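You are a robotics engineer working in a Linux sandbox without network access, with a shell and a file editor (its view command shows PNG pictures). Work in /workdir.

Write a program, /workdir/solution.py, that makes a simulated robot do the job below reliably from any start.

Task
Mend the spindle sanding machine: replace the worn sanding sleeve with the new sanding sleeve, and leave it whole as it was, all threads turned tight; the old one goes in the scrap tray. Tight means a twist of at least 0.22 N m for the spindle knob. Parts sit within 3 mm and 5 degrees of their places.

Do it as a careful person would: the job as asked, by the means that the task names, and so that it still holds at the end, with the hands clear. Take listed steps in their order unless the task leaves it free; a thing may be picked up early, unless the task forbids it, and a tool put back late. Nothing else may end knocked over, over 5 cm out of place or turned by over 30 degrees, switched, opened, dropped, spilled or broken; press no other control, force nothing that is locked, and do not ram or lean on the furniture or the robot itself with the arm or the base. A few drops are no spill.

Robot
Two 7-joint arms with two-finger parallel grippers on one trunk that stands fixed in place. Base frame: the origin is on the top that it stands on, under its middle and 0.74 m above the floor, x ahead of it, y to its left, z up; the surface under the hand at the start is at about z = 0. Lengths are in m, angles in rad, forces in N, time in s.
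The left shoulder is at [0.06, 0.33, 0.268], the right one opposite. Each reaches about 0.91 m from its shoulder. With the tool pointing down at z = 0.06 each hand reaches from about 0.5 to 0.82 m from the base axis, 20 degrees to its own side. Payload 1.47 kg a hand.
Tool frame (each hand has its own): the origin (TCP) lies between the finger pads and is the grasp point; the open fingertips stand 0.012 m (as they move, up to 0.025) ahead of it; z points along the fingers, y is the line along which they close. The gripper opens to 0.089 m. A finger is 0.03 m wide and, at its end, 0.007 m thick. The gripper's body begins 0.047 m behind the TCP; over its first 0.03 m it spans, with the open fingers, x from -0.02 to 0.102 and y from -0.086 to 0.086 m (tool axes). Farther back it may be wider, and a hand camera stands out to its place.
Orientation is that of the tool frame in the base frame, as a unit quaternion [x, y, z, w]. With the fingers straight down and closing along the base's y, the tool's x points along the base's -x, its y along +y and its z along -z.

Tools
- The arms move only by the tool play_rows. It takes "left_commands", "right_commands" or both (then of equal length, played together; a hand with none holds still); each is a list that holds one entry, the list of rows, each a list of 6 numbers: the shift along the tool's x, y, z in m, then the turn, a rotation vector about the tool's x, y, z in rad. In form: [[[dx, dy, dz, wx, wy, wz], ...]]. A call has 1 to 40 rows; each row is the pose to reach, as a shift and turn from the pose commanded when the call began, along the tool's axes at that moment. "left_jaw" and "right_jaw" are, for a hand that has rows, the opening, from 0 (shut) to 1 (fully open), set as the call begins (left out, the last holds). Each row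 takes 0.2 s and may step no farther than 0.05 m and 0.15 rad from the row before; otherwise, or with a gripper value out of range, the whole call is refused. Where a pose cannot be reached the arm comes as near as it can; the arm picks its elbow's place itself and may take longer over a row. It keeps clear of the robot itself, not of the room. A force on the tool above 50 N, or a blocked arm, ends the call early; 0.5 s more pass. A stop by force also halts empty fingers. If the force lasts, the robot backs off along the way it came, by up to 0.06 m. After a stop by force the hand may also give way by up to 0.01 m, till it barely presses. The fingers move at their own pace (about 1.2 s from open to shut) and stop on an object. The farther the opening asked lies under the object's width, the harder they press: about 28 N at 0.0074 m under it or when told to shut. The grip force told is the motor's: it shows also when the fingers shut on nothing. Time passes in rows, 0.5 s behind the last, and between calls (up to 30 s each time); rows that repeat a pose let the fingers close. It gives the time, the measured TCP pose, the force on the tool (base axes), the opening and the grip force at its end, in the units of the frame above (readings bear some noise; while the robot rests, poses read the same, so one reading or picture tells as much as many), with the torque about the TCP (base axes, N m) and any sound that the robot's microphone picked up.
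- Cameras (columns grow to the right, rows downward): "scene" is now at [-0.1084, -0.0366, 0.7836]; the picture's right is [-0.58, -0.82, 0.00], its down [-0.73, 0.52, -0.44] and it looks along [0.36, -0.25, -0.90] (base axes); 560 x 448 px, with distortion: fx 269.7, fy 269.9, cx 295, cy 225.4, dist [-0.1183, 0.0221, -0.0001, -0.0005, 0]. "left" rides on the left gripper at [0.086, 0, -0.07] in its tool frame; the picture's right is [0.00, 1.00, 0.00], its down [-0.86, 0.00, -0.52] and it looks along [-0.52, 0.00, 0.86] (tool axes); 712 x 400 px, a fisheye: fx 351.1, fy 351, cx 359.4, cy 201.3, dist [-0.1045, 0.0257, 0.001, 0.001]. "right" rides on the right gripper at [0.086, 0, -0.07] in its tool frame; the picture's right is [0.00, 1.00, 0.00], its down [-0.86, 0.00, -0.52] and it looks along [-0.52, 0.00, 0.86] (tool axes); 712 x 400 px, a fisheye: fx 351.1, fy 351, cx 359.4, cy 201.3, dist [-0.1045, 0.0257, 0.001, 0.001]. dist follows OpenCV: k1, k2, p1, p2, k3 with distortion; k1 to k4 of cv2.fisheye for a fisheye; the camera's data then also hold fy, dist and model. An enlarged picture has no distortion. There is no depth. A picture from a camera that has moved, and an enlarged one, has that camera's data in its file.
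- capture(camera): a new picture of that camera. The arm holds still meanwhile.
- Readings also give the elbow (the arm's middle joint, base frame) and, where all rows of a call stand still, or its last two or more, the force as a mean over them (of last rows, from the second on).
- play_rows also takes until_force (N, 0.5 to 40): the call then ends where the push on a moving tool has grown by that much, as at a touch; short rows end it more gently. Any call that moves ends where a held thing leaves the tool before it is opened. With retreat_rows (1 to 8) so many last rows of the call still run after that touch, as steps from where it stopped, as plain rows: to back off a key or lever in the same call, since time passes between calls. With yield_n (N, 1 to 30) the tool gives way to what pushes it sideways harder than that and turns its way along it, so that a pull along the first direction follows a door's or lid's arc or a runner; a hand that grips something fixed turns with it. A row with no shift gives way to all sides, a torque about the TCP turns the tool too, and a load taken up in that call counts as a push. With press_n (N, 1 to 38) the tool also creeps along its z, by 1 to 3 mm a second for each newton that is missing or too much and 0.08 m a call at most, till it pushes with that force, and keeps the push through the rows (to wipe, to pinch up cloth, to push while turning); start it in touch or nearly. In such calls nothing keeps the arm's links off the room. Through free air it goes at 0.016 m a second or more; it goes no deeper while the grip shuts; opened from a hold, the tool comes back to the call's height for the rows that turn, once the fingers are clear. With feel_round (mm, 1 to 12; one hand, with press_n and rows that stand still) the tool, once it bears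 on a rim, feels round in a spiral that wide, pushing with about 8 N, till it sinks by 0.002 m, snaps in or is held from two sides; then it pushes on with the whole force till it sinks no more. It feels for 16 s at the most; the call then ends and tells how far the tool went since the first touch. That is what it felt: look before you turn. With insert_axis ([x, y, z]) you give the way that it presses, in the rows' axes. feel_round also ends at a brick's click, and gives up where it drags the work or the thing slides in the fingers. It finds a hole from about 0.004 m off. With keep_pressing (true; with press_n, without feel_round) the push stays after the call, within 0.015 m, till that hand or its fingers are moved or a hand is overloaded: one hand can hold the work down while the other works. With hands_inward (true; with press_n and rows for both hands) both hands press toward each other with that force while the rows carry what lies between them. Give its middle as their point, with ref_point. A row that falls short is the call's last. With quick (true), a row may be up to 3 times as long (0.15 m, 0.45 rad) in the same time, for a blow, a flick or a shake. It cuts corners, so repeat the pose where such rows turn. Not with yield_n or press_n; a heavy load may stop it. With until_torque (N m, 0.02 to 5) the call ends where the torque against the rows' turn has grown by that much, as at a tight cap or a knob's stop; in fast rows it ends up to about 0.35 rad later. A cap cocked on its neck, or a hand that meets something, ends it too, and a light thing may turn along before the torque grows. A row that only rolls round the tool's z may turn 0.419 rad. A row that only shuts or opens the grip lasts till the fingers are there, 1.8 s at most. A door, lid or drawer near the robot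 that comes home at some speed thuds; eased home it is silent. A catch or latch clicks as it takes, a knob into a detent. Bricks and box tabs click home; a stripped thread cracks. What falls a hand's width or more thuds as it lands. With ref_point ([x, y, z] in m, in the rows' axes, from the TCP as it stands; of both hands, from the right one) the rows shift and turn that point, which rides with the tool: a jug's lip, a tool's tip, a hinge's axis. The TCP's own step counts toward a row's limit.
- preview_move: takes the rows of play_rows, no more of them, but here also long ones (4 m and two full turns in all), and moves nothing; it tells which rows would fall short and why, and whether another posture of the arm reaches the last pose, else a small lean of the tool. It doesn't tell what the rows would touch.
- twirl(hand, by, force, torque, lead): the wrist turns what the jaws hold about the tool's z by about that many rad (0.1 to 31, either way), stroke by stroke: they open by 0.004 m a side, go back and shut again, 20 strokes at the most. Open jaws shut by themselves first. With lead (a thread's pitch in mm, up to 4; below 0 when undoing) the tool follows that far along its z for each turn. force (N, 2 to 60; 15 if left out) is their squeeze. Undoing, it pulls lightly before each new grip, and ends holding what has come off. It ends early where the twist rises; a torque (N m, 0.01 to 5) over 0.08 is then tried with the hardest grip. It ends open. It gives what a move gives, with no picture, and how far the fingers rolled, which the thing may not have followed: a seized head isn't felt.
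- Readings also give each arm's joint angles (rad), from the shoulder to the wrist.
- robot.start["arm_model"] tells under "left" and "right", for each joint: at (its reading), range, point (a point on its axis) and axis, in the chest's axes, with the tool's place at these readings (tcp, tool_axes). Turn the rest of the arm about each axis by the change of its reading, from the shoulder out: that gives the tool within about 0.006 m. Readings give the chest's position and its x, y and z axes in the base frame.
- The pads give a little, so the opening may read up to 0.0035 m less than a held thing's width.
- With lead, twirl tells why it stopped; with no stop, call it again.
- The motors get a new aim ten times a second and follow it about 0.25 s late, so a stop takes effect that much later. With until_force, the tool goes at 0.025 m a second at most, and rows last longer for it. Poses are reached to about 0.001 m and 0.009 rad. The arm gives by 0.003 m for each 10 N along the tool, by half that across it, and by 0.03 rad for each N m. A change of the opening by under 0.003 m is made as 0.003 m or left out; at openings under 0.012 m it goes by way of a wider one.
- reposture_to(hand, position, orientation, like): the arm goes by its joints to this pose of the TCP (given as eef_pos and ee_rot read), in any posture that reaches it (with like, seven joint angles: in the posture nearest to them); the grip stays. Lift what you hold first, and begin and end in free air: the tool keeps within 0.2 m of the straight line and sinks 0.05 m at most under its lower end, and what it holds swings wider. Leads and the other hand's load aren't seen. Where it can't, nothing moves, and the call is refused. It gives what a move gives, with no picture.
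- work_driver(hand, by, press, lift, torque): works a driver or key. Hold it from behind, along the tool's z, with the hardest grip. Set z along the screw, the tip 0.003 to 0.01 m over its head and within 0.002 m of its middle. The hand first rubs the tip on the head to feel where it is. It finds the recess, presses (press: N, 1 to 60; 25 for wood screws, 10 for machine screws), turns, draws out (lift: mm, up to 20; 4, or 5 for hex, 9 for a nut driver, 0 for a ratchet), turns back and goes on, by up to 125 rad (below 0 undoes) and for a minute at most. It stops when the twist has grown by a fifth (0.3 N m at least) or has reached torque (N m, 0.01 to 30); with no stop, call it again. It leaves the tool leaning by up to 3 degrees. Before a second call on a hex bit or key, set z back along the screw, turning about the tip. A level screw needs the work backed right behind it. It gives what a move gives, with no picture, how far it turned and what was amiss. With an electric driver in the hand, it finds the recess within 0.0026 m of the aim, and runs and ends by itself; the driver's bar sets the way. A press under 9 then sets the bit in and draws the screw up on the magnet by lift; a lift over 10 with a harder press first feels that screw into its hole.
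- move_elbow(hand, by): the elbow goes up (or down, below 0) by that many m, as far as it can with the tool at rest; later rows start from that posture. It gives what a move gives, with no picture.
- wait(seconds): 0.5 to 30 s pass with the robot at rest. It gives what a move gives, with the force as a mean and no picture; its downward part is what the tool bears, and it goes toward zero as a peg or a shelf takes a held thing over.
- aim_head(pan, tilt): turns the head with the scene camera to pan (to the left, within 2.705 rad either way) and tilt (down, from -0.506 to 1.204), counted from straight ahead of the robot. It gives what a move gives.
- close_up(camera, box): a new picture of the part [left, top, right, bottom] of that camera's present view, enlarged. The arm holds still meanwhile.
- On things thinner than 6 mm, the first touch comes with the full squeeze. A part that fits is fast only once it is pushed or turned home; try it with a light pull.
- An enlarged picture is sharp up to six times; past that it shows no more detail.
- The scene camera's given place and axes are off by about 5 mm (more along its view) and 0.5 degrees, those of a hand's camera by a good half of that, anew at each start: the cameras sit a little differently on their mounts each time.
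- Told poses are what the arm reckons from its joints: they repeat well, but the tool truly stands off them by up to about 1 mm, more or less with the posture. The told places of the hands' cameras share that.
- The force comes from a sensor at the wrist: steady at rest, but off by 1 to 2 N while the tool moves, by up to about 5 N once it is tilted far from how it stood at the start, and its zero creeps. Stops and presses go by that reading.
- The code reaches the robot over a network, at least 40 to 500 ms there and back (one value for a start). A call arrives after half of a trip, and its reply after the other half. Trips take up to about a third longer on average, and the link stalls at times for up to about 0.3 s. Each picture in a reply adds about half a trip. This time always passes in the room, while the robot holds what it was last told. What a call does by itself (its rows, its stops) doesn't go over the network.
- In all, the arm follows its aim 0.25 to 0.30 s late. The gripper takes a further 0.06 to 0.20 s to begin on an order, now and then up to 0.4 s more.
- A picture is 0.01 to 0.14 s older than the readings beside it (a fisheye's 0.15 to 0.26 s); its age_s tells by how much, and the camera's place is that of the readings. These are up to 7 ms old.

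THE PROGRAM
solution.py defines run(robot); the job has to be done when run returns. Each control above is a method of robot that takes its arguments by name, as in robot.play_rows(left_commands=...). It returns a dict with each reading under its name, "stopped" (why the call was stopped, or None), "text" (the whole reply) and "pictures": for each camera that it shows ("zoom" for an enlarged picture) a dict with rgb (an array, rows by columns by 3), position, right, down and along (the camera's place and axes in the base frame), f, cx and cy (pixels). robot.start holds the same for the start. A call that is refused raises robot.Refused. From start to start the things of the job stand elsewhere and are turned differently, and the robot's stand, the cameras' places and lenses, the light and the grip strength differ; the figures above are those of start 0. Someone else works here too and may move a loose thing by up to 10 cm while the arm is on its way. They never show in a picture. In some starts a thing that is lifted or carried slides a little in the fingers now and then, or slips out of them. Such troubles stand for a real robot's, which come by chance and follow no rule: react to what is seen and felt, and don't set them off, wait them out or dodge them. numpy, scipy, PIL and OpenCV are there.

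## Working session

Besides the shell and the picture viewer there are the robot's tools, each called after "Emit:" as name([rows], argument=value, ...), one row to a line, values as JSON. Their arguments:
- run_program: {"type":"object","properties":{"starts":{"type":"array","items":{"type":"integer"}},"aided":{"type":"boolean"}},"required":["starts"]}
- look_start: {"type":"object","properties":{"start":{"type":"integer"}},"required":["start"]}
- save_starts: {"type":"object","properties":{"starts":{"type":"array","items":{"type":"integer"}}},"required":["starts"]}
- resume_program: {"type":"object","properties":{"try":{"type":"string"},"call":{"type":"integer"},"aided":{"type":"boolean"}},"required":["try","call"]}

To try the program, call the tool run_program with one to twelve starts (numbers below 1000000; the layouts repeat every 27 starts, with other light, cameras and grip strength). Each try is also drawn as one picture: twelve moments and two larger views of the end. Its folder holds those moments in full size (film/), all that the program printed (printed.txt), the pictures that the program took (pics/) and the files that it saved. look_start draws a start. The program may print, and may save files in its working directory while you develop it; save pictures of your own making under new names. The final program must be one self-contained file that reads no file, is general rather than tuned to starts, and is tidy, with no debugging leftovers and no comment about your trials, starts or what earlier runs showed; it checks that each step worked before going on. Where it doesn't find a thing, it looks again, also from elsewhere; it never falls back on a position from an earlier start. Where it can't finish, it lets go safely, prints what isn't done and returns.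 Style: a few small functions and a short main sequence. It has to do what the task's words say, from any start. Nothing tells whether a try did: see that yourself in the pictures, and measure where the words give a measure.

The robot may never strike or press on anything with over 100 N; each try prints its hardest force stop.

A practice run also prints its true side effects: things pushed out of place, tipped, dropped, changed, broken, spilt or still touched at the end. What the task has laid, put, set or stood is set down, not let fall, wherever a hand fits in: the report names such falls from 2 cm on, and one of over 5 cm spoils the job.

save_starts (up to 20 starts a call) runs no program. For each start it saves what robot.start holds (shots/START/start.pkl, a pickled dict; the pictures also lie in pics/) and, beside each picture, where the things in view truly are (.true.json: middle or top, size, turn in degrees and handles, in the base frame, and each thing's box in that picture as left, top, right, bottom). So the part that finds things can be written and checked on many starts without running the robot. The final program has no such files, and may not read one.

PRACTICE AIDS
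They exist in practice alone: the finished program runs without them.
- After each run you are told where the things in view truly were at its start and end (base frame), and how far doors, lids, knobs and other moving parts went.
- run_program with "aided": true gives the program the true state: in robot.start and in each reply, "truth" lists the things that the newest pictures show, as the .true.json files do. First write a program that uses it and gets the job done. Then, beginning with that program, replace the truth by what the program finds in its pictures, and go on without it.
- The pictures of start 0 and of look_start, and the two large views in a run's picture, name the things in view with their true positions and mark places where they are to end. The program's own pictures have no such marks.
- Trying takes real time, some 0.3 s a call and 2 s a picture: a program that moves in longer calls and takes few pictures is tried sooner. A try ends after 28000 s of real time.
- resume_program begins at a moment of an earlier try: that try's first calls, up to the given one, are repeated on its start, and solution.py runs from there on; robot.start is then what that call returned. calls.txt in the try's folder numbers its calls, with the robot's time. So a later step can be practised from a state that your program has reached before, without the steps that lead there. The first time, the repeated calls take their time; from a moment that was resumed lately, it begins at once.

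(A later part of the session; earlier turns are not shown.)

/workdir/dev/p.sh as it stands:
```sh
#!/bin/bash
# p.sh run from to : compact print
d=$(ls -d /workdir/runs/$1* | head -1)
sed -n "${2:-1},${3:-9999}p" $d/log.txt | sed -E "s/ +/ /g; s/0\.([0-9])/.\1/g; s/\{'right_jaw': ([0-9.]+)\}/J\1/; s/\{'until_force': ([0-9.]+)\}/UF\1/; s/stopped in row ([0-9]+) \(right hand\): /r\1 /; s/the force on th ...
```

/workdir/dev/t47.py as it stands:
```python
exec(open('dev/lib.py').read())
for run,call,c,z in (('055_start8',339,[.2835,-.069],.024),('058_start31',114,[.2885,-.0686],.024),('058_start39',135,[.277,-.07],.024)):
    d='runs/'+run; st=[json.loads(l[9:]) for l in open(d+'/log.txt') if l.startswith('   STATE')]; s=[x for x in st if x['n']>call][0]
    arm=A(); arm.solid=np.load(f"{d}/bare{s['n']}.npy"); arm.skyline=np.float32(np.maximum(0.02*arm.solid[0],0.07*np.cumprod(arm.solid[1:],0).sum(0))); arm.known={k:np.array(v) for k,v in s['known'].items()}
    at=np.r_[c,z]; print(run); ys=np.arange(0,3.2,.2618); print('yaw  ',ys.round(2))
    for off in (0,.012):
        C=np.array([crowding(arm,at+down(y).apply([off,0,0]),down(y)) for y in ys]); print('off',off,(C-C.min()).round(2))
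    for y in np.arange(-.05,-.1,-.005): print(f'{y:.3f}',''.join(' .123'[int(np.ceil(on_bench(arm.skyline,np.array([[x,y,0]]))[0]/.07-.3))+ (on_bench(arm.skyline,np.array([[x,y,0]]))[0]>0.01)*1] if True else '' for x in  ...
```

```bash
cd /workdir; grep -n "#2[0-3][0-9] \|^!!" runs/058_start45/log.txt | sed -n 1,60p | sed -E "s/ +/ /g; s/0\.([0-9])/.\1/g" | cut -c1-260
```

```text
134:!! DROP knob #104 [ .28 -.2 .26] -> ([.267, -.28, .018], 90)
135:!! Mishap: dropped.
249:!! DROP wash #193 [ .09 -.09 .26] -> ([.095, -.091, .073], 0)
250:!! Mishap: dropped.
263: #200 play8 t=412.2 p=[ .0619 -.1567 .2997] yaw=1.271 z=[-.002 -.004] F=[.1, .8, .7] T=.02 w=.0747 q=[-.9, -1.3, .4] e=.40 g=.0 
264: #201 capture new [.059, .105, .038]/0 drum[.095, -.091, .073]/0 spin[.27, -.47, .013]/0 worn[.166, -.11, .106]/0
265: #202 close_up 
267: #203 preview every row is in reach
268: #204 play12 t=416.4 p=[ .0959 -.0922 .3002] yaw=2.620 z=[-.002 .007] F=[.1, .7, 1.0] T=.02 w=.0747 q=[-.3, -.9, .2] e=.49 g=.1 
269: #205 play30 {'until_force': 8, 'right_jaw': .79} t=423.1 p=[ .0964 -.0915 .1577] yaw=2.620 z=[-0. .006] F=[.2, .8, .9] T=.01 w=.0695 q=[-.3, -.8, .3] e=.50 g=.1 
270: #206 capture new [.059, .105, .038]/0 drum[.095, -.091, .073]/0 spin[.27, -.47, .013]/0 worn[.166, -.11, .106]/0
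271: #207 close_up 
273: #208 play6 {'until_force': 8} t=426.0 p=[ .096 -.0907 .1375] yaw=2.620 z=[-0. .006] F=[.1, .8, .9] T=.01 w=.0695 q=[-.3, -.8, .3] e=.51 g=.0 
274: #209 play2 {'right_jaw': .79} t=427.1 p=[ .096 -.0908 .1374] yaw=2.618 z=[.002 .001] F=[.2, .9, .8] T=.02 w=.0695 q=[-.3, -.8, .3] e=.51 g=.0 
275: #210 play11 {'until_force': 8} t=43.1 p=[ .0961 -.0907 .0919] yaw=2.618 z=[.002 .001] F=[.3, 1.0, .9] T=.01 w=.0695 q=[-.3, -.6, .4] e=.53 g=.1 
276: #211 play1 {'right_jaw': .0} t=432.3 p=[ .0961 -.0907 .0921] yaw=2.618 z=[.001 .002] F=[.2, .8, 1.2] T=.01 w=.0465 q=[-.3, -.6, .4] e=.53 g=27.3 
278: #212 play6 t=434.7 p=[ .0957 -.0909 .2599] yaw=2.618 z=[.002 .001] F=[.1, .5, .3] T=.01 w=.0465 q=[-.3, -.9, .2] e=.49 g=27.4 
279: #213 play10 t=436.6 p=[-.0236 -.0859 .2603] yaw=-2.931 z=[.002 .002] F=[.2, .4, .6] T=.03 w=.0465 q=[-.5, -.8, .4] e=.50 g=27.3 ["right hand out of reach, approached as far as the arm can: row 6 (row 6: the arm would meet the robot's body; short by .005 m
280: #214 capture HELD [ .5 -.1 7.3]/0 new [.059, .105, .038]/0 drum[-.024, -.086, .24]/0 spin[.27, -.47, .013]/0 worn[.166, -.11, .106]/0
281: #215 play23 t=439.3 p=[ .0176 -.0627 .2598] yaw=2.826 z=[-.004 .003] F=[.1, .7, .3] T=.01 w=.0465 q=[-.5, -.8, .4] e=.51 g=27.9 ["right hand out of reach, approached as far as the arm can: row 5 (row 5: the arm would meet the robot's body; short by .01 m 
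282: #216 play23 t=44.2 p=[ .0175 -.0627 .2597] yaw=2.820 z=[-.005 -.003] F=[.2, 1.2, .5] T=.03 w=.0465 q=[-.5, -.8, .4] e=.51 g=27.2 ["right hand out of reach, approached as far as the arm can: row 1 (row 1: the arm would meet the robot's body; short by .012 
283: #217 play23 t=441.1 p=[ .0174 -.0629 .2596] yaw=2.822 z=[-.004 -.001] F=[.0, .8, .4] T=.02 w=.0465 q=[-.5, -.8, .4] e=.51 g=27.5 ["right hand out of reach, approached as far as the arm can: row 1 (row 1: the arm would meet the robot's body; short by .012 
284: #218 play23 t=442.0 p=[ .0174 -.0629 .2596] yaw=2.822 z=[-.004 -.001] F=[.0, .8, .3] T=.02 w=.0465 q=[-.5, -.8, .4] e=.51 g=27.3 ["right hand out of reach, approached as far as the arm can: row 1 (row 1: the arm would meet the robot's body; short by .012 
285: #219 capture HELD [ .3 -.2 6.6]/0 new [.059, .105, .038]/0 drum[.017, -.063, .24]/0 spin[.27, -.47, .013]/0 worn[.166, -.11, .106]/0
286: #220 play23 t=443.8 p=[ .0174 -.0629 .2596] yaw=2.822 z=[-.004 -.001] F=[-.1, .7, .4] T=.02 w=.0465 q=[-.5, -.8, .4] e=.51 g=27.5 ["right hand out of reach, approached as far as the arm can: row 1 (row 1: the arm would meet the robot's body; short by .014
287: #221 play23 t=444.7 p=[ .0174 -.0629 .2596] yaw=2.822 z=[-.004 -.001] F=[.1, .7, .2] T=.02 w=.0465 q=[-.5, -.8, .4] e=.51 g=26.8 ["right hand out of reach, approached as far as the arm can: row 1 (row 1: the arm would meet the robot's body; short by .014 
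288: #222 play23 t=445.6 p=[ .0174 -.0629 .2596] yaw=2.822 z=[-.004 -.001] F=[-.1, .7, .3] T=.03 w=.0465 q=[-.5, -.8, .4] e=.51 g=27.4 ["right hand out of reach, approached as far as the arm can: row 1 (row 1: the arm would meet the robot's body; short by .014
289: #223 play23 t=446.5 p=[ .0174 -.0629 .2596] yaw=2.822 z=[-.004 -.001] F=[.0, .8, .4] T=.02 w=.0465 q=[-.5, -.8, .4] e=.51 g=27.3 ["right hand out of reach, approached as far as the arm can: row 1 (row 1: the arm would meet the robot's body; short by .014 
290: #224 capture HELD [ .3 -.2 6.6]/0 new [.059, .105, .038]/0 drum[.017, -.063, .24]/0 spin[.27, -.47, .013]/0 worn[.166, -.11, .106]/0
291: #225 preview right hand would fall short: row 1, 2, 3, 4 (row 1: the arm would meet the robot's body; short by .453 m and 2.496 rad; another posture of the arm reaches the 
292: #226 play23 t=448.5 p=[ .0174 -.0629 .2597] yaw=2.822 z=[-.004 -.001] F=[-.1, .7, .5] T=.02 w=.0465 q=[-.5, -.8, .4] e=.51 g=26.7 ["right hand out of reach, approached as far as the arm can: row 1 (row 1: the arm would meet the robot's body; short by .014
293: #227 play23 t=449.4 p=[ .0174 -.0629 .2597] yaw=2.822 z=[-.004 -.001] F=[.1, .8, .5] T=.02 w=.0465 q=[-.5, -.8, .4] e=.51 g=27.1 ["right hand out of reach, approached as far as the arm can: row 1 (row 1: the arm would meet the robot's body; short by .014 
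294: #228 play23 t=45.4 p=[ .0174 -.0629 .2596] yaw=2.822 z=[-.004 -.001] F=[.1, .7, .2] T=.02 w=.0465 q=[-.5, -.8, .4] e=.51 g=27.3 ["right hand out of reach, approached as far as the arm can: row 1 (row 1: the arm would meet the robot's body; short by .014 m
295: #229 play23 t=451.3 p=[ .0174 -.0629 .2597] yaw=2.822 z=[-.004 -.001] F=[.0, .7, .4] T=.02 w=.0465 q=[-.5, -.8, .4] e=.51 g=27.6 ["right hand out of reach, approached as far as the arm can: row 1 (row 1: the arm would meet the robot's body; short by .014 
296: #230 capture HELD [ .3 -.2 6.7]/0 new [.059, .105, .038]/0 drum[.017, -.063, .24]/0 spin[.27, -.47, .013]/0 worn[.166, -.11, .106]/0
297: #231 preview right hand would fall short: row 1, 2, 3, 4 (row 1: the arm would meet the robot's body; short by .519 m and 2.601 rad; another posture of the arm reaches the 
298: #232 play10 t=453.2 p=[ .0156 -.0593 .2601] yaw=2.841 z=[-.004 -.001] F=[.1, .6, .5] T=.01 w=.0465 q=[-.5, -.8, .4] e=.51 g=27.3 ["right hand out of reach, approached as far as the arm can: row 1 (row 1: the arm would meet the robot's body; short by .017 
299: #233 capture HELD [ .3 -.8 7.1]/0 new [.059, .105, .038]/0 drum[.015, -.06, .24]/0 spin[.27, -.47, .013]/0 worn[.166, -.11, .106]/0
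300: #234 play7 t=454.9 p=[ .0157 -.0595 .26 ] yaw=2.841 z=[-.004 -.001] F=[.2, .6, .4] T=.02 w=.0465 q=[-.5, -.8, .4] e=.51 g=27.7 ["right hand out of reach, approached as far as the arm can: row 1 (row 1: the arm would meet the robot's body; short by .039 m 
301: #235 capture HELD [ .4 -.6 7. ]/0 new [.059, .105, .038]/0 drum[.015, -.06, .24]/0 spin[.27, -.47, .013]/0 worn[.166, -.11, .106]/0
302:!! - no bare spot is left on the bench.
304: #236 play9 t=457.3 p=[-.0251 -.0725 .2594] yaw=-3.108 z=[-0. .002] F=[.3, .8, .2] T=.02 w=.0465 q=[-.5, -.8, .4] e=.51 g=27.6 ["right hand out of reach, approached as far as the arm can: row 4 (row 4: the arm would meet the robot's body; short by .017 m a
305: #237 capture HELD [-.1 .5 6.4]/0 new [.059, .105, .038]/0 drum[-.025, -.072, .24]/0 spin[.27, -.47, .013]/0 worn[.166, -.11, .106]/0
306: #238 play23 t=459.4 p=[ .0031 -.0566 .2602] yaw=2.838 z=[ .003 -.005] F=[.0, .6, .4] T=.01 w=.0465 q=[-.6, -.8, .4] e=.51 g=27.8 ["right hand out of reach, approached as far as the arm can: row 3 (row 3: the arm would meet the robot's body; short by .004 
307: #239 play23 t=46.4 p=[ .003 -.0569 .2601] yaw=2.841 z=[ .003 -.005] F=[-.2, .6, .3] T=.01 w=.0465 q=[-.6, -.8, .4] e=.51 g=27.3 ["right hand out of reach, approached as far as the arm can: row 1 (row 1: the arm would meet the robot's body; short by .012 m
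327:!! - no bare spot is left on the bench.
333:!! - the hand did not get through to its place.
339:!! - the hand did not get through to its place.
345:!! - the hand did not get through to its place.
351:!! - the hand did not get through to its place.
357:!! - the hand did not get through to its place.
363:!! - the hand did not get through to its place.
369:!! - the hand did not get through to its place.
375:!! - the hand did not get through to its place.
381:!! - the hand did not get through to its place.
382:!! Not done: taking the washer off, putting the worn sleeve in the tray, fitting the new sleeve, fitting the wash
```

```bash
cd /workdir; grep -n "#3[5-7][0-9] \|^!!" runs/058_start38/log.txt | sed -n 1,60p | sed -E "s/ +/ /g; s/0\.([0-9])/.\1/g" | cut -c1-260
```

```text
134:!! DROP knob #104 [.24 .04 .26] -> ([-.044, -.144, .013], 180)
135:!! Mishap: dropped.
202:!! - the hand did not get through to its place.
257:!! DROP wash #193 [ .26 -.06 .26] -> ([.263, -.019, .005], 0)
258:!! Mishap: dropped.
282:!! - the washer slipped out of the fingers.
306:!! - the washer slipped out of the fingers.
335:!! - the washer slipped out of the fingers.
390:!! DROP worn #286 [ .25 -.5 .26] -> ([.213, -.537, .025], 90)
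391:!! Mishap: dropped.
459:!! DROP new #336 [.24 .03 .26] -> ([.236, .086, .021], 90)
460:!! Mishap: dropped.
481: #350 close_up 
483: #351 play6 {'until_force': 8} t=815.5 p=[.2357 .0955 .0704] yaw=1.727 z=[ .002 -.004] F=[.5, -.1, -.3] T=.02 w=.0655 q=[.7, .3, -.7] e=.54 g=.0 
484: #352 play2 {'right_jaw': .74} t=816.6 p=[.2345 .0957 .0706] yaw=1.727 z=[ .002 -.004] F=[.5, -.1, -.3] T=.01 w=.0655 q=[.7, .3, -.7] e=.54 g=.0 
485: #353 play11 {'until_force': 8} t=819.5 p=[.2356 .096 .0249] yaw=1.727 z=[ .002 -.004] F=[.6, .0, -.4] T=.0 w=.0655 q=[.6, .4, -.6] e=.52 g=.1 
486: #354 play1 {'right_jaw': .43} t=821.0 p=[.2355 .0959 .0249] yaw=1.727 z=[ .002 -.004] F=[.3, .1, -.1] T=-.01 w=.0412 q=[.6, .4, -.6] e=.52 g=8.9 
488: #355 play7 t=823.9 p=[.2349 .0956 .2602] yaw=1.727 z=[ .002 -.004] F=[.6, -.2, -.4] T=.0 w=.0412 q=[.7, -.1, -.7] e=.56 g=9.3 
489: #356 play16 t=827.8 p=[.0598 .1298 .26 ] yaw=-2.712 z=[-.002 .002] F=[.2, .1, -.5] T=.0 w=.0412 q=[.6, -.1, -.6] e=.56 g=8.7 
490: #357 capture HELD [-1.1 -0. -33.5]/90 new [.069, .134, .256]/90 drum[.391, -.53, .005]/0 spin[.39, .071, .013]/0 worn[.232, -.518, .025]/90
491: #358 preview every row is in reach
492: #359 play11 t=831.1 p=[.06 .1298 .2605] yaw=-2.697 z=[-.861 -.395] F=[.5, .0, -.9] T=-.04 w=.0412 q=[.0, .7, -.6] e=.47 g=8.8 
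493: #360 play34 {'until_force': 8} t=838.6 p=[.0604 .1298 .1 ] yaw=-2.698 z=[-.861 -.394] F=[.1, -.1, -.7] T=-.04 w=.0412 q=[-.0, .9, -.5] e=.41 g=9.4 
494: #361 play40 {'until_force': 4} t=843.8 p=[.0606 .1302 .0534] yaw=-2.701 z=[-.861 -.396] F=[.3, -.2, .3] T=-.04 w=.0412 q=[-.0, 1.0, -.5] e=.38 g=8.9 STOP stopped in row 23 (right hand): the force on the tool changed by as much as was asked; the commanded 
495: #362 play1 {'right_jaw': .71} t=845.1 p=[.0606 .1302 .0534] yaw=-2.701 z=[-.861 -.396] F=[.3, -.1, -.5] T=-.05 w=.0628 q=[-.0, 1.0, -.5] e=.38 g=.1 
496: #363 play5 t=846.9 p=[.1202 .1573 .0754] yaw=-2.696 z=[-.86 -.397] F=[.4, -.1, -.6] T=-.04 w=.0628 q=[-.1, 1.2, -.5] e=.34 g=.0 
498: #364 play11 t=849.8 p=[.1205 .1578 .2998] yaw=-2.704 z=[-.003 -.005] F=[.7, -.1, -.4] T=.02 w=.0628 q=[1.0, .1, -1.0] e=.56 g=.0 
499: #365 play17 t=852.6 p=[.0825 .1406 .2999] yaw=2.304 z=[.001 .002] F=[.7, .1, -.1] T=.02 w=.0628 q=[.9, -.0, -.9] e=.56 g=.0 ['right hand out of reach, approached as far as the arm can: row 11 (row 11: the arm would meet the other arm; short by .004 m and 
500: #366 capture new [.072, .136, .038]/0 drum[.391, -.53, .005]/0 spin[.39, .071, .013]/0 worn[.232, -.518, .025]/90
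501: #367 close_up 
503: #368 preview right hand would fall short: row 1, 2, 3, 4 (row 1: the arm would meet the other arm; short by .011 m and .75 rad; another posture of the arm reaches the last
504: #369 preview right hand would fall short: row 1, 2, 3, 4 (row 1: the arm would meet the other arm; short by .011 m and .75 rad; another posture of the arm reaches the last
505: #370 preview right hand would fall short: row 1, 2, 3, 4 (row 1: the arm would meet the other arm; short by .011 m and .75 rad; another posture of the arm reaches the last
506: #371 preview right hand would fall short: row 1, 2, 3, 4 (row 1: the arm would meet the other arm; short by .011 m and .75 rad; another posture of the arm reaches the last
507: #372 preview right hand would fall short: row 1, 2, 3, 4 (row 1: the arm would meet the other arm; short by .011 m and .75 rad; another posture of the arm reaches the last
508: #373 preview right hand would fall short: row 1, 2 (row 1: the arm would meet the other arm; short by .011 m and .75 rad; another posture of the arm reaches the last pose)
509: #374 preview right hand would fall short: row 1, 2, 3, 4 (row 1: the arm would meet the other arm; short by .011 m and .75 rad; another posture of the arm reaches the last
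510: #375 preview right hand would fall short: row 1, 2 (row 1: the arm would meet the other arm; short by .011 m and .75 rad; another posture of the arm reaches the last pose)
511: #376 preview right hand would fall short: row 1, 2, 3, 4 (row 1: the arm would meet the other arm; short by .011 m and .75 rad; another posture of the arm reaches the last
512: #377 preview right hand would fall short: row 1, 2, 3, 4 (row 1: the arm would meet the other arm; short by .011 m and .75 rad; another posture of the arm reaches the last
513: #378 preview right hand would fall short: row 1, 2 (row 1: the arm would meet the other arm; short by .011 m and .75 rad; another posture of the arm reaches the last pose)
514: #379 preview right hand would fall short: row 1, 2, 3, 4 (row 1: the arm would meet the other arm; short by .011 m and .75 rad; another posture of the arm reaches the last
523:!! - the hand cannot get at that place.
553:!! - the hand cannot get at that place.
583:!! - the hand cannot get at that place.
613:!! - the hand cannot get at that place.
643:!! - the hand cannot get at that place.
646:!! Not done: fitting the new sleeve, fitting the washer, tightening the knob, checking the tray.
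```

```bash
cd /workdir; grep -n "^!!\|^==" runs/058_start39/log.txt | head -50; W=170 dev/p.sh 058_start39 135 215; python3 dev/t47.py
```

```text
4:== calibrate  t=7.8
43:== fetch knob t=43.0
52:== unscrew  t=57.8
128:== park knob t=178.6
143:== fetch washer t=205.6
156:== park washer t=222.4
162:!! DROP wash #125 [ 0.27 -0.07  0.26] -> ([0.277, -0.07, 0.005], 180)
163:!! Mishap: dropped.
164:== let_go  t=228.8
167:== fetch washer t=231.2
169:== pick_up washer t=231.2
194:!!  - the hand did not get through to its place.
195:== let_go  t=265.9
198:== fetch washer t=269.2
200:== pick_up washer t=269.2
215:!!  - the hand did not get through to its place.
216:== let_go  t=289.8
219:== fetch washer t=293.1
221:== pick_up washer t=293.1
233:!!  - the washer is not where it should be.
234:== let_go  t=312.3
237:== fetch washer t=316.8
239:== pick_up washer t=316.8
252:!!  - the washer is not where it should be.
253:== let_go  t=341.5
256:== fetch washer t=345.9
258:== pick_up washer t=345.9
276:== stand_up washer t=378.5
286:== pick_up washer t=400.9
302:== park washer t=427.1
318:== fetch worn sleeve t=458.1
331:== scrap worn sleeve t=478.4
337:!! DROP worn #249 [ 0.3  -0.49  0.26] -> []
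338:!! Mishap: dropped.
339:== let_go  t=484.5
342:== fetch worn sleeve t=487.1
344:== pick_up worn sleeve t=487.1
359:== scrap worn sleeve t=561.5
382:== fetch new sleeve t=629.6
384:== pick_up new sleeve t=629.6
399:== fit new sleeve t=679.9
405:!! DROP new  #298 [ 0.19 -0.16  0.26] -> []
406:!! Mishap: dropped.
407:== let_go  t=686.1
410:== fetch new sleeve t=688.5
412:== pick_up new sleeve t=688.5
433:!!  - the fingers missed the new sleeve.
434:== let_go  t=754.9
437:== fetch new sleeve t=758.8
439:== pick_up new sleeve t=758.8
 #106 play23 UF4 t=197.2 p=[.3003 .0099 .0296] yaw=2.156 z=[ .004 -0. ] F=[.1, -.3, 1.0] T=.03 w=.0364 q=[-.1, .2, .1] e=.54 STOP r16 force
 #107 play1 J.66 t=198.7 p=[.3003 .01 .0296] yaw=2.156 z=[ .004 -0. ] F=[.1, .2, .4] T=.03 w=.0584 q=[-.1, .2, .1] e=.54 
 #108 play5 t=20.5 p=[.2997 .0098 .0995] yaw=2.156 z=[.003 .001] F=[.1, .1, .2] T=.01 w=.0584 q=[-.2, .0, .2] e=.56 
 #109 play7 t=202.6 p=[.3008 .0099 .3003] yaw=2.156 z=[-.005 .003] F=[.1, -.1, .3] T=.02 w=.0584 q=[-.2, -.2, .2] e=.56 
 #110 play11 t=205.6 p=[.3008 .0097 .2996] yaw=.951 z=[-.002 -.001] F=[.1, .2, .4] T=.02 w=.0584 q=[-.3, -.2, .3] e=.57 
 #111 capture new [.137, -.159, .038]/0 drum[.29, -.195, .149]/0 spin[.3, .01, .013]/0 worn[.29, -.195, .106]/0
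 #112 close_up 
 * examine knob .83 [.3005 .0086 .013 ] tilt=0 hd=.06 (2.6s)
== fetch washer t=205.6
 STATE {"n": 112, "mount": [-5.498325367661831e-05, -.001714061787818801, .0011611570137054995, .004146024289496509, .0036911562486178725], "known": {"machine": [.2903116
 #113 play7 t=211.0 p=[ .2905 -.1954 .3001] yaw=.528 z=[-.004 .001] F=[.0, .2, .4] T=.02 w=.0584 q=[-.0, -.7, .0] e=.52 
 #114 capture new [.137, -.159, .038]/0 drum[.29, -.195, .149]/0 spin[.3, .01, .013]/0 worn[.29, -.195, .106]/0
 * examine machine .79 [ .29 -.1956 .068 ] tilt=0 hd=.00 (.1s)
 #115 play4 t=213.0 p=[ .2908 -.1958 .2199] yaw=.530 z=[-.006 -.002] F=[.1, .0, .6] T=.02 w=.0584 q=[-.0, -.7, .0] e=.52 
 #116 capture new [.137, -.159, .038]/0 drum[.29, -.195, .149]/0 spin[.3, .01, .013]/0 worn[.29, -.195, .106]/0
 * measure machine .80 [ .2902 -.1953 .068 ] tilt=0 hd=.00 (.0s)
 * on_spindle washer .66 [ .2903 -.1952 .1486] tilt=0 hd=.00 (.0s)
 #117 play2 J.79 t=214.6 p=[ .2914 -.1951 .2199] yaw=.530 z=[-.006 -.002] F=[-.2, -.1, .6] T=.02 w=.0696 q=[-.0, -.7, .0] e=.52 
 #118 play13 UF8 t=218.0 p=[ .2898 -.1957 .1621] yaw=.530 z=[-.006 -.002] F=[.3, .2, .4] T=.02 w=.0696 q=[-.0, -.7, .0] e=.53 
 #119 play1 J.0 t=22.0 p=[ .2901 -.1954 .1622] yaw=.530 z=[-.001 -.002] F=[.1, .3, .6] T=.02 w=.048 q=[-.0, -.7, .0] e=.53 
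 #120 play8 UF20 t=222.4 p=[ .2901 -.1951 .1949] yaw=.530 z=[-.001 -.002] F=[-.1, .1, -.3] T=.02 w=.048 q=[-.0, -.7, .0] e=.53 
== park washer t=222.4
 #121 play3 t=224.1 p=[ .2904 -.1953 .2602] yaw=.530 z=[ .002 -.001] F=[.1, .2, -.1] T=.02 w=.048 q=[-.0, -.7, .0] e=.52 
 #122 play6 t=226.1 p=[ .2813 -.0882 .2598] yaw=1.311 z=[-0. -.003] F=[.0, -.2, -.1] T=.03 w=.048 q=[-.1, -.5, .1] e=.55 
 #123 play3 J.67 t=227.4 p=[ .2589 -.0333 .2604] yaw=1.702 z=[ 0. -.003] F=[.1, -.4, .4] T=.02 w=.0595 q=[-.1, -.4, .1] e=.56 ['heard: thud']
 #124 play1 J.84 t=228.8 p=[ .2588 -.0333 .2602] yaw=1.700 z=[ .002 -.001] F=[.2, -.4, .4] T=.02 w=.0747 q=[-.1, -.4, .1] e=.56 
 #125 capture new [.137, -.159, .038]/0 drum[.277, -.07, .005]/180 spin[.3, .01, .013]/0 worn[.29, -.195, .106]/0
!! DROP wash #125 [ .27 -.07 .26] -> ([.277, -.07, .005], 180)
!! Mishap: dropped.
== let_go t=228.8
 #126 play1 J.84 t=23.0 p=[ .2588 -.0333 .2602] yaw=1.700 z=[ .002 -.001] F=[.2, -.4, .5] T=.03 w=.0747 q=[-.1, -.4, .1] e=.56 
 #127 play2 t=231.2 p=[ .2589 -.0328 .3001] yaw=1.700 z=[ .002 -.001] F=[.1, .5, .4] T=.02 w=.0747 q=[-.1, -.4, .1] e=.56 
== fetch washer t=231.2
 STATE {"n": 127, "mount": [-5.498325367661831e-05, -.001714061787818801, .0011611570137054995, .004146024289496509, .0036911562486178725], "known": {"machine": [.2899830
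== pick_up washer t=231.2
 #128 play7 t=233.3 p=[ .259 -.0328 .3005] yaw=.978 z=[.002 .001] F=[-.2, -.2, .6] T=.02 w=.0747 q=[-.2, -.4, .2] e=.56 
 #129 capture new [.137, -.159, .038]/0 drum[.277, -.07, .005]/180 spin[.3, .01, .013]/0 worn[.29, -.195, .106]/0
 #130 close_up 
 * examine washer .18 [ .2767 -.0637 .0045] tilt=0 hd=.01 (.4s)
 #131 capture new [.137, -.159, .038]/0 drum[.277, -.07, .005]/180 spin[.3, .01, .013]/0 worn[.29, -.195, .106]/0
 * search washer n=3641 [ .913 .275 -.07 .0045] (.3s)
 #132 play21 t=24.1 p=[ .2751 -.07 .3 ] yaw=-1.520 z=[.001 .001] F=[.3, -.4, .1] T=.02 w=.0747 q=[-.6, -.6, .5] e=.54 
 #133 capture new [.137, -.159, .038]/0 drum[.277, -.07, .005]/180 spin[.3, .01, .013]/0 worn[.29, -.195, .106]/0
 #134 close_up 
 * examine washer .29 [ .2767 -.0699 .0045] tilt=0 hd=.00 (.4s)
 #135 play20 t=246.0 p=[ .2802 -.0449 .2998] yaw=.916 z=[-.002 -.001] F=[.2, -.5, .6] T=.02 w=.0747 q=[-.2, -.4, .2] e=.56 
 #136 capture new [.137, -.159, .038]/0 drum[.277, -.07, .005]/180 spin[.3, .01, .013]/0 worn[.29, -.195, .106]/0
 #137 close_up 
 * examine washer .89 [ .2774 -.0711 .0045] tilt=0 hd=-.00 (.4s)
 #138 preview every row is in reach
 #139 play9 t=249.9 p=[ .2773 -.0715 .3 ] yaw=1.832 z=[.003 0. ] F=[.1, -.2, .8] T=.02 w=.0747 q=[.0, -.5, -.0] e=.55 
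 #140 play40 {'until_force': 8, 'right_jaw': .79} t=259.5 p=[ .2776 -.0713 .0884] yaw=1.829 z=[0. 0.] F=[.1, -.2, .5] T=.02 w=.0696 q=[-.0, -.2, .0] e=.57 
 #141 capture new [.137, -.159, .038]/0 drum[.277, -.07, .005]/180 spin[.3, .01, .013]/0 worn[.29, -.195, .106]/0
 #142 close_up 
 * examine washer .87 [ .2776 -.0709 .0045] tilt=0 hd=.00 (.7s)
 #143 play5 UF8 t=262.3 p=[ .2784 -.0704 .0869] yaw=1.829 z=[0. 0.] F=[.9, -.2, 1.9] T=.04 w=.0696 q=[-.0, -.2, .0] e=.57 STOP r3 force
 #144 play2 t=263.4 p=[ .2773 -.0711 .0904] yaw=1.829 z=[0. 0.] F=[.1, .2, .4] T=.03 w=.0696 q=[-.0, -.2, .0] e=.57 
 #145 play2 J.79 t=264.5 p=[ .2731 -.0591 .0904] yaw=1.837 z=[.001 .002] F=[-.2, -.1, .9] T=.03 w=.0696 q=[-.0, -.2, .0] e=.57 
 #146 play15 UF8 t=265.9 p=[ .2739 -.0596 .0866] yaw=1.836 z=[-.002 -.003] F=[-.3, -1.6, 2.3] T=.05 w=.0699 q=[-.0, -.2, .0] e=.57 STOP r3 force
!! - the hand did not get through to its place.
== let_go t=265.9
 #147 play1 J.84 t=267.1 p=[ .2738 -.0595 .0866] yaw=1.837 z=[-.001 -.002] F=[.2, -.2, .2] T=.02 w=.0747 q=[-.0, -.2, .0] e=.57 
 #148 play7 t=269.2 p=[ .2727 -.0602 .2997] yaw=1.837 z=[.001 .002] F=[-.1, .2, .7] T=.02 w=.0747 q=[-.0, -.5, .0] e=.55 
== fetch washer t=269.2
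 STATE {"n": 148, "mount": [-5.498325367661831e-05, -.001714061787818801, .0011611570137054995, .004146024289496509, .0036911562486178725], "known": {"machine": [.2899830
== pick_up washer t=269.2
 #149 play3 t=27.6 p=[ .2771 -.0715 .3003] yaw=1.670 z=[.001 .001] F=[.0, .1, .5] T=.03 w=.0747 q=[-.1, -.5, .0] e=.55 
 #150 capture new [.137, -.159, .038]/0 drum[.277, -.07, .005]/180 spin[.3, .01, .013]/0 worn[.29, -.195, .106]/0
 #151 close_up 
 * examine washer .90 [ .2782 -.0714 .0045] tilt=0 hd=.00 (.8s)
 #152 preview every row is in reach
 #153 play4 t=273.9 p=[ .2779 -.072 .2997] yaw=1.310 z=[0. 0.] F=[.0, .0, .5] T=.02 w=.0747 q=[-.1, -.5, .1] e=.55 
 #154 play40 {'until_force': 8, 'right_jaw': .79} t=283.4 p=[ .278 -.0707 .0887] yaw=1.310 z=[0. 0.] F=[.0, -.2, .5] T=.03 w=.0699 q=[-.1, -.2, .2] e=.57 
 #155 capture new [.137, -.159, .038]/0 drum[.277, -.07, .005]/180 spin[.3, .01, .013]/0 worn[.29, -.195, .106]/0
 #156 close_up 
 * examine washer .87 [ .2777 -.0707 .0045] tilt=0 hd=.00 (.5s)
 #157 play5 UF8 t=286.1 p=[ .2787 -.0708 .0864] yaw=1.307 z=[ .008 -.001] F=[-.7, -.1, 2.8] T=.03 w=.0699 q=[-.1, -.2, .2] e=.57 STOP r3 force
 #158 play2 t=287.3 p=[ .2777 -.0718 .0894] yaw=1.307 z=[.004 .001] F=[.0, -.3, .7] T=.03 w=.0699 q=[-.1, -.2, .2] e=.57 
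 #159 play2 J.79 t=288.4 p=[ .2798 -.0597 .0901] yaw=1.307 z=[-.002 .006] F=[.4, -.2, .9] T=.03 w=.0699 q=[-.2, -.2, .2] e=.57 
 #160 play15 UF8 t=289.8 p=[ .2803 -.0593 .0868] yaw=1.305 z=[.002 .004] F=[.3, -.2, 2.3] T=.01 w=.0705 q=[-.2, -.2, .2] e=.57 STOP r3 force
!! - the hand did not get through to its place.
055_start8
yaw   [0.   0.26 0.52 0.79 1.05 1.31 1.57 1.83 2.09 2.36 2.62 2.88 3.14]
off 0 [0.99 1.08 0.93 0.8  0.45 0.12 0.   0.15 0.54 0.83 0.99 1.07 1.03]
off 0.012 [1.71 1.59 1.31 0.92 0.41 0.   0.   0.18 0.6  1.1  1.53 1.8  1.77]
-0.050                                     
-0.055                                     
-0.060                                     
-0.065                                     
-0.070                                     
-0.075                                     
-0.080                                     
-0.085 1111111111111111111111111111        
-0.090 1111111111111111111111111111        
-0.095 1111111111111111111111111111        
058_start31
yaw   [0.   0.26 0.52 0.79 1.05 1.31 1.57 1.83 2.09 2.36 2.62 2.88 3.14]
off 0 [1.03 0.96 0.98 0.69 0.36 0.   0.04 0.01 0.41 0.78 0.93 0.99 1.02]
off 0.012 [2.16 1.88 1.63 1.16 0.63 0.21 0.   0.38 0.83 1.19 1.69 1.93 2.2 ]
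-0.050                                     
-0.055                                     
-0.060                                     
-0.065                                     
-0.070                                     
-0.075                                     
-0.080            1 1111111  1             
-0.085 111111111111111111111111111111111111
-0.090 111111111111111111111111111111111111
-0.095 111111111111111111111111111111111111
058_start39
yaw   [0.   0.26 0.52 0.79 1.05 1.31 1.57 1.83 2.09 2.36 2.62 2.88 3.14]
off 0 [1.16 1.35 1.2  1.06 0.55 0.19 0.   0.2  0.53 1.04 1.3  1.22 1.18]
off 0.012 [3.08 2.89 2.42 1.87 0.81 0.4  0.   0.22 0.82 1.9  1.99 2.11 2.17]
-0.050                                     
-0.055                                     
-0.060                                     
-0.065                                     
-0.070                                     
-0.075                                     
-0.080                                     
-0.085 111111111111111111111111111111111111
-0.090 111111111111111111111111111111111111
-0.095 111111111111111111111111111111111111
```

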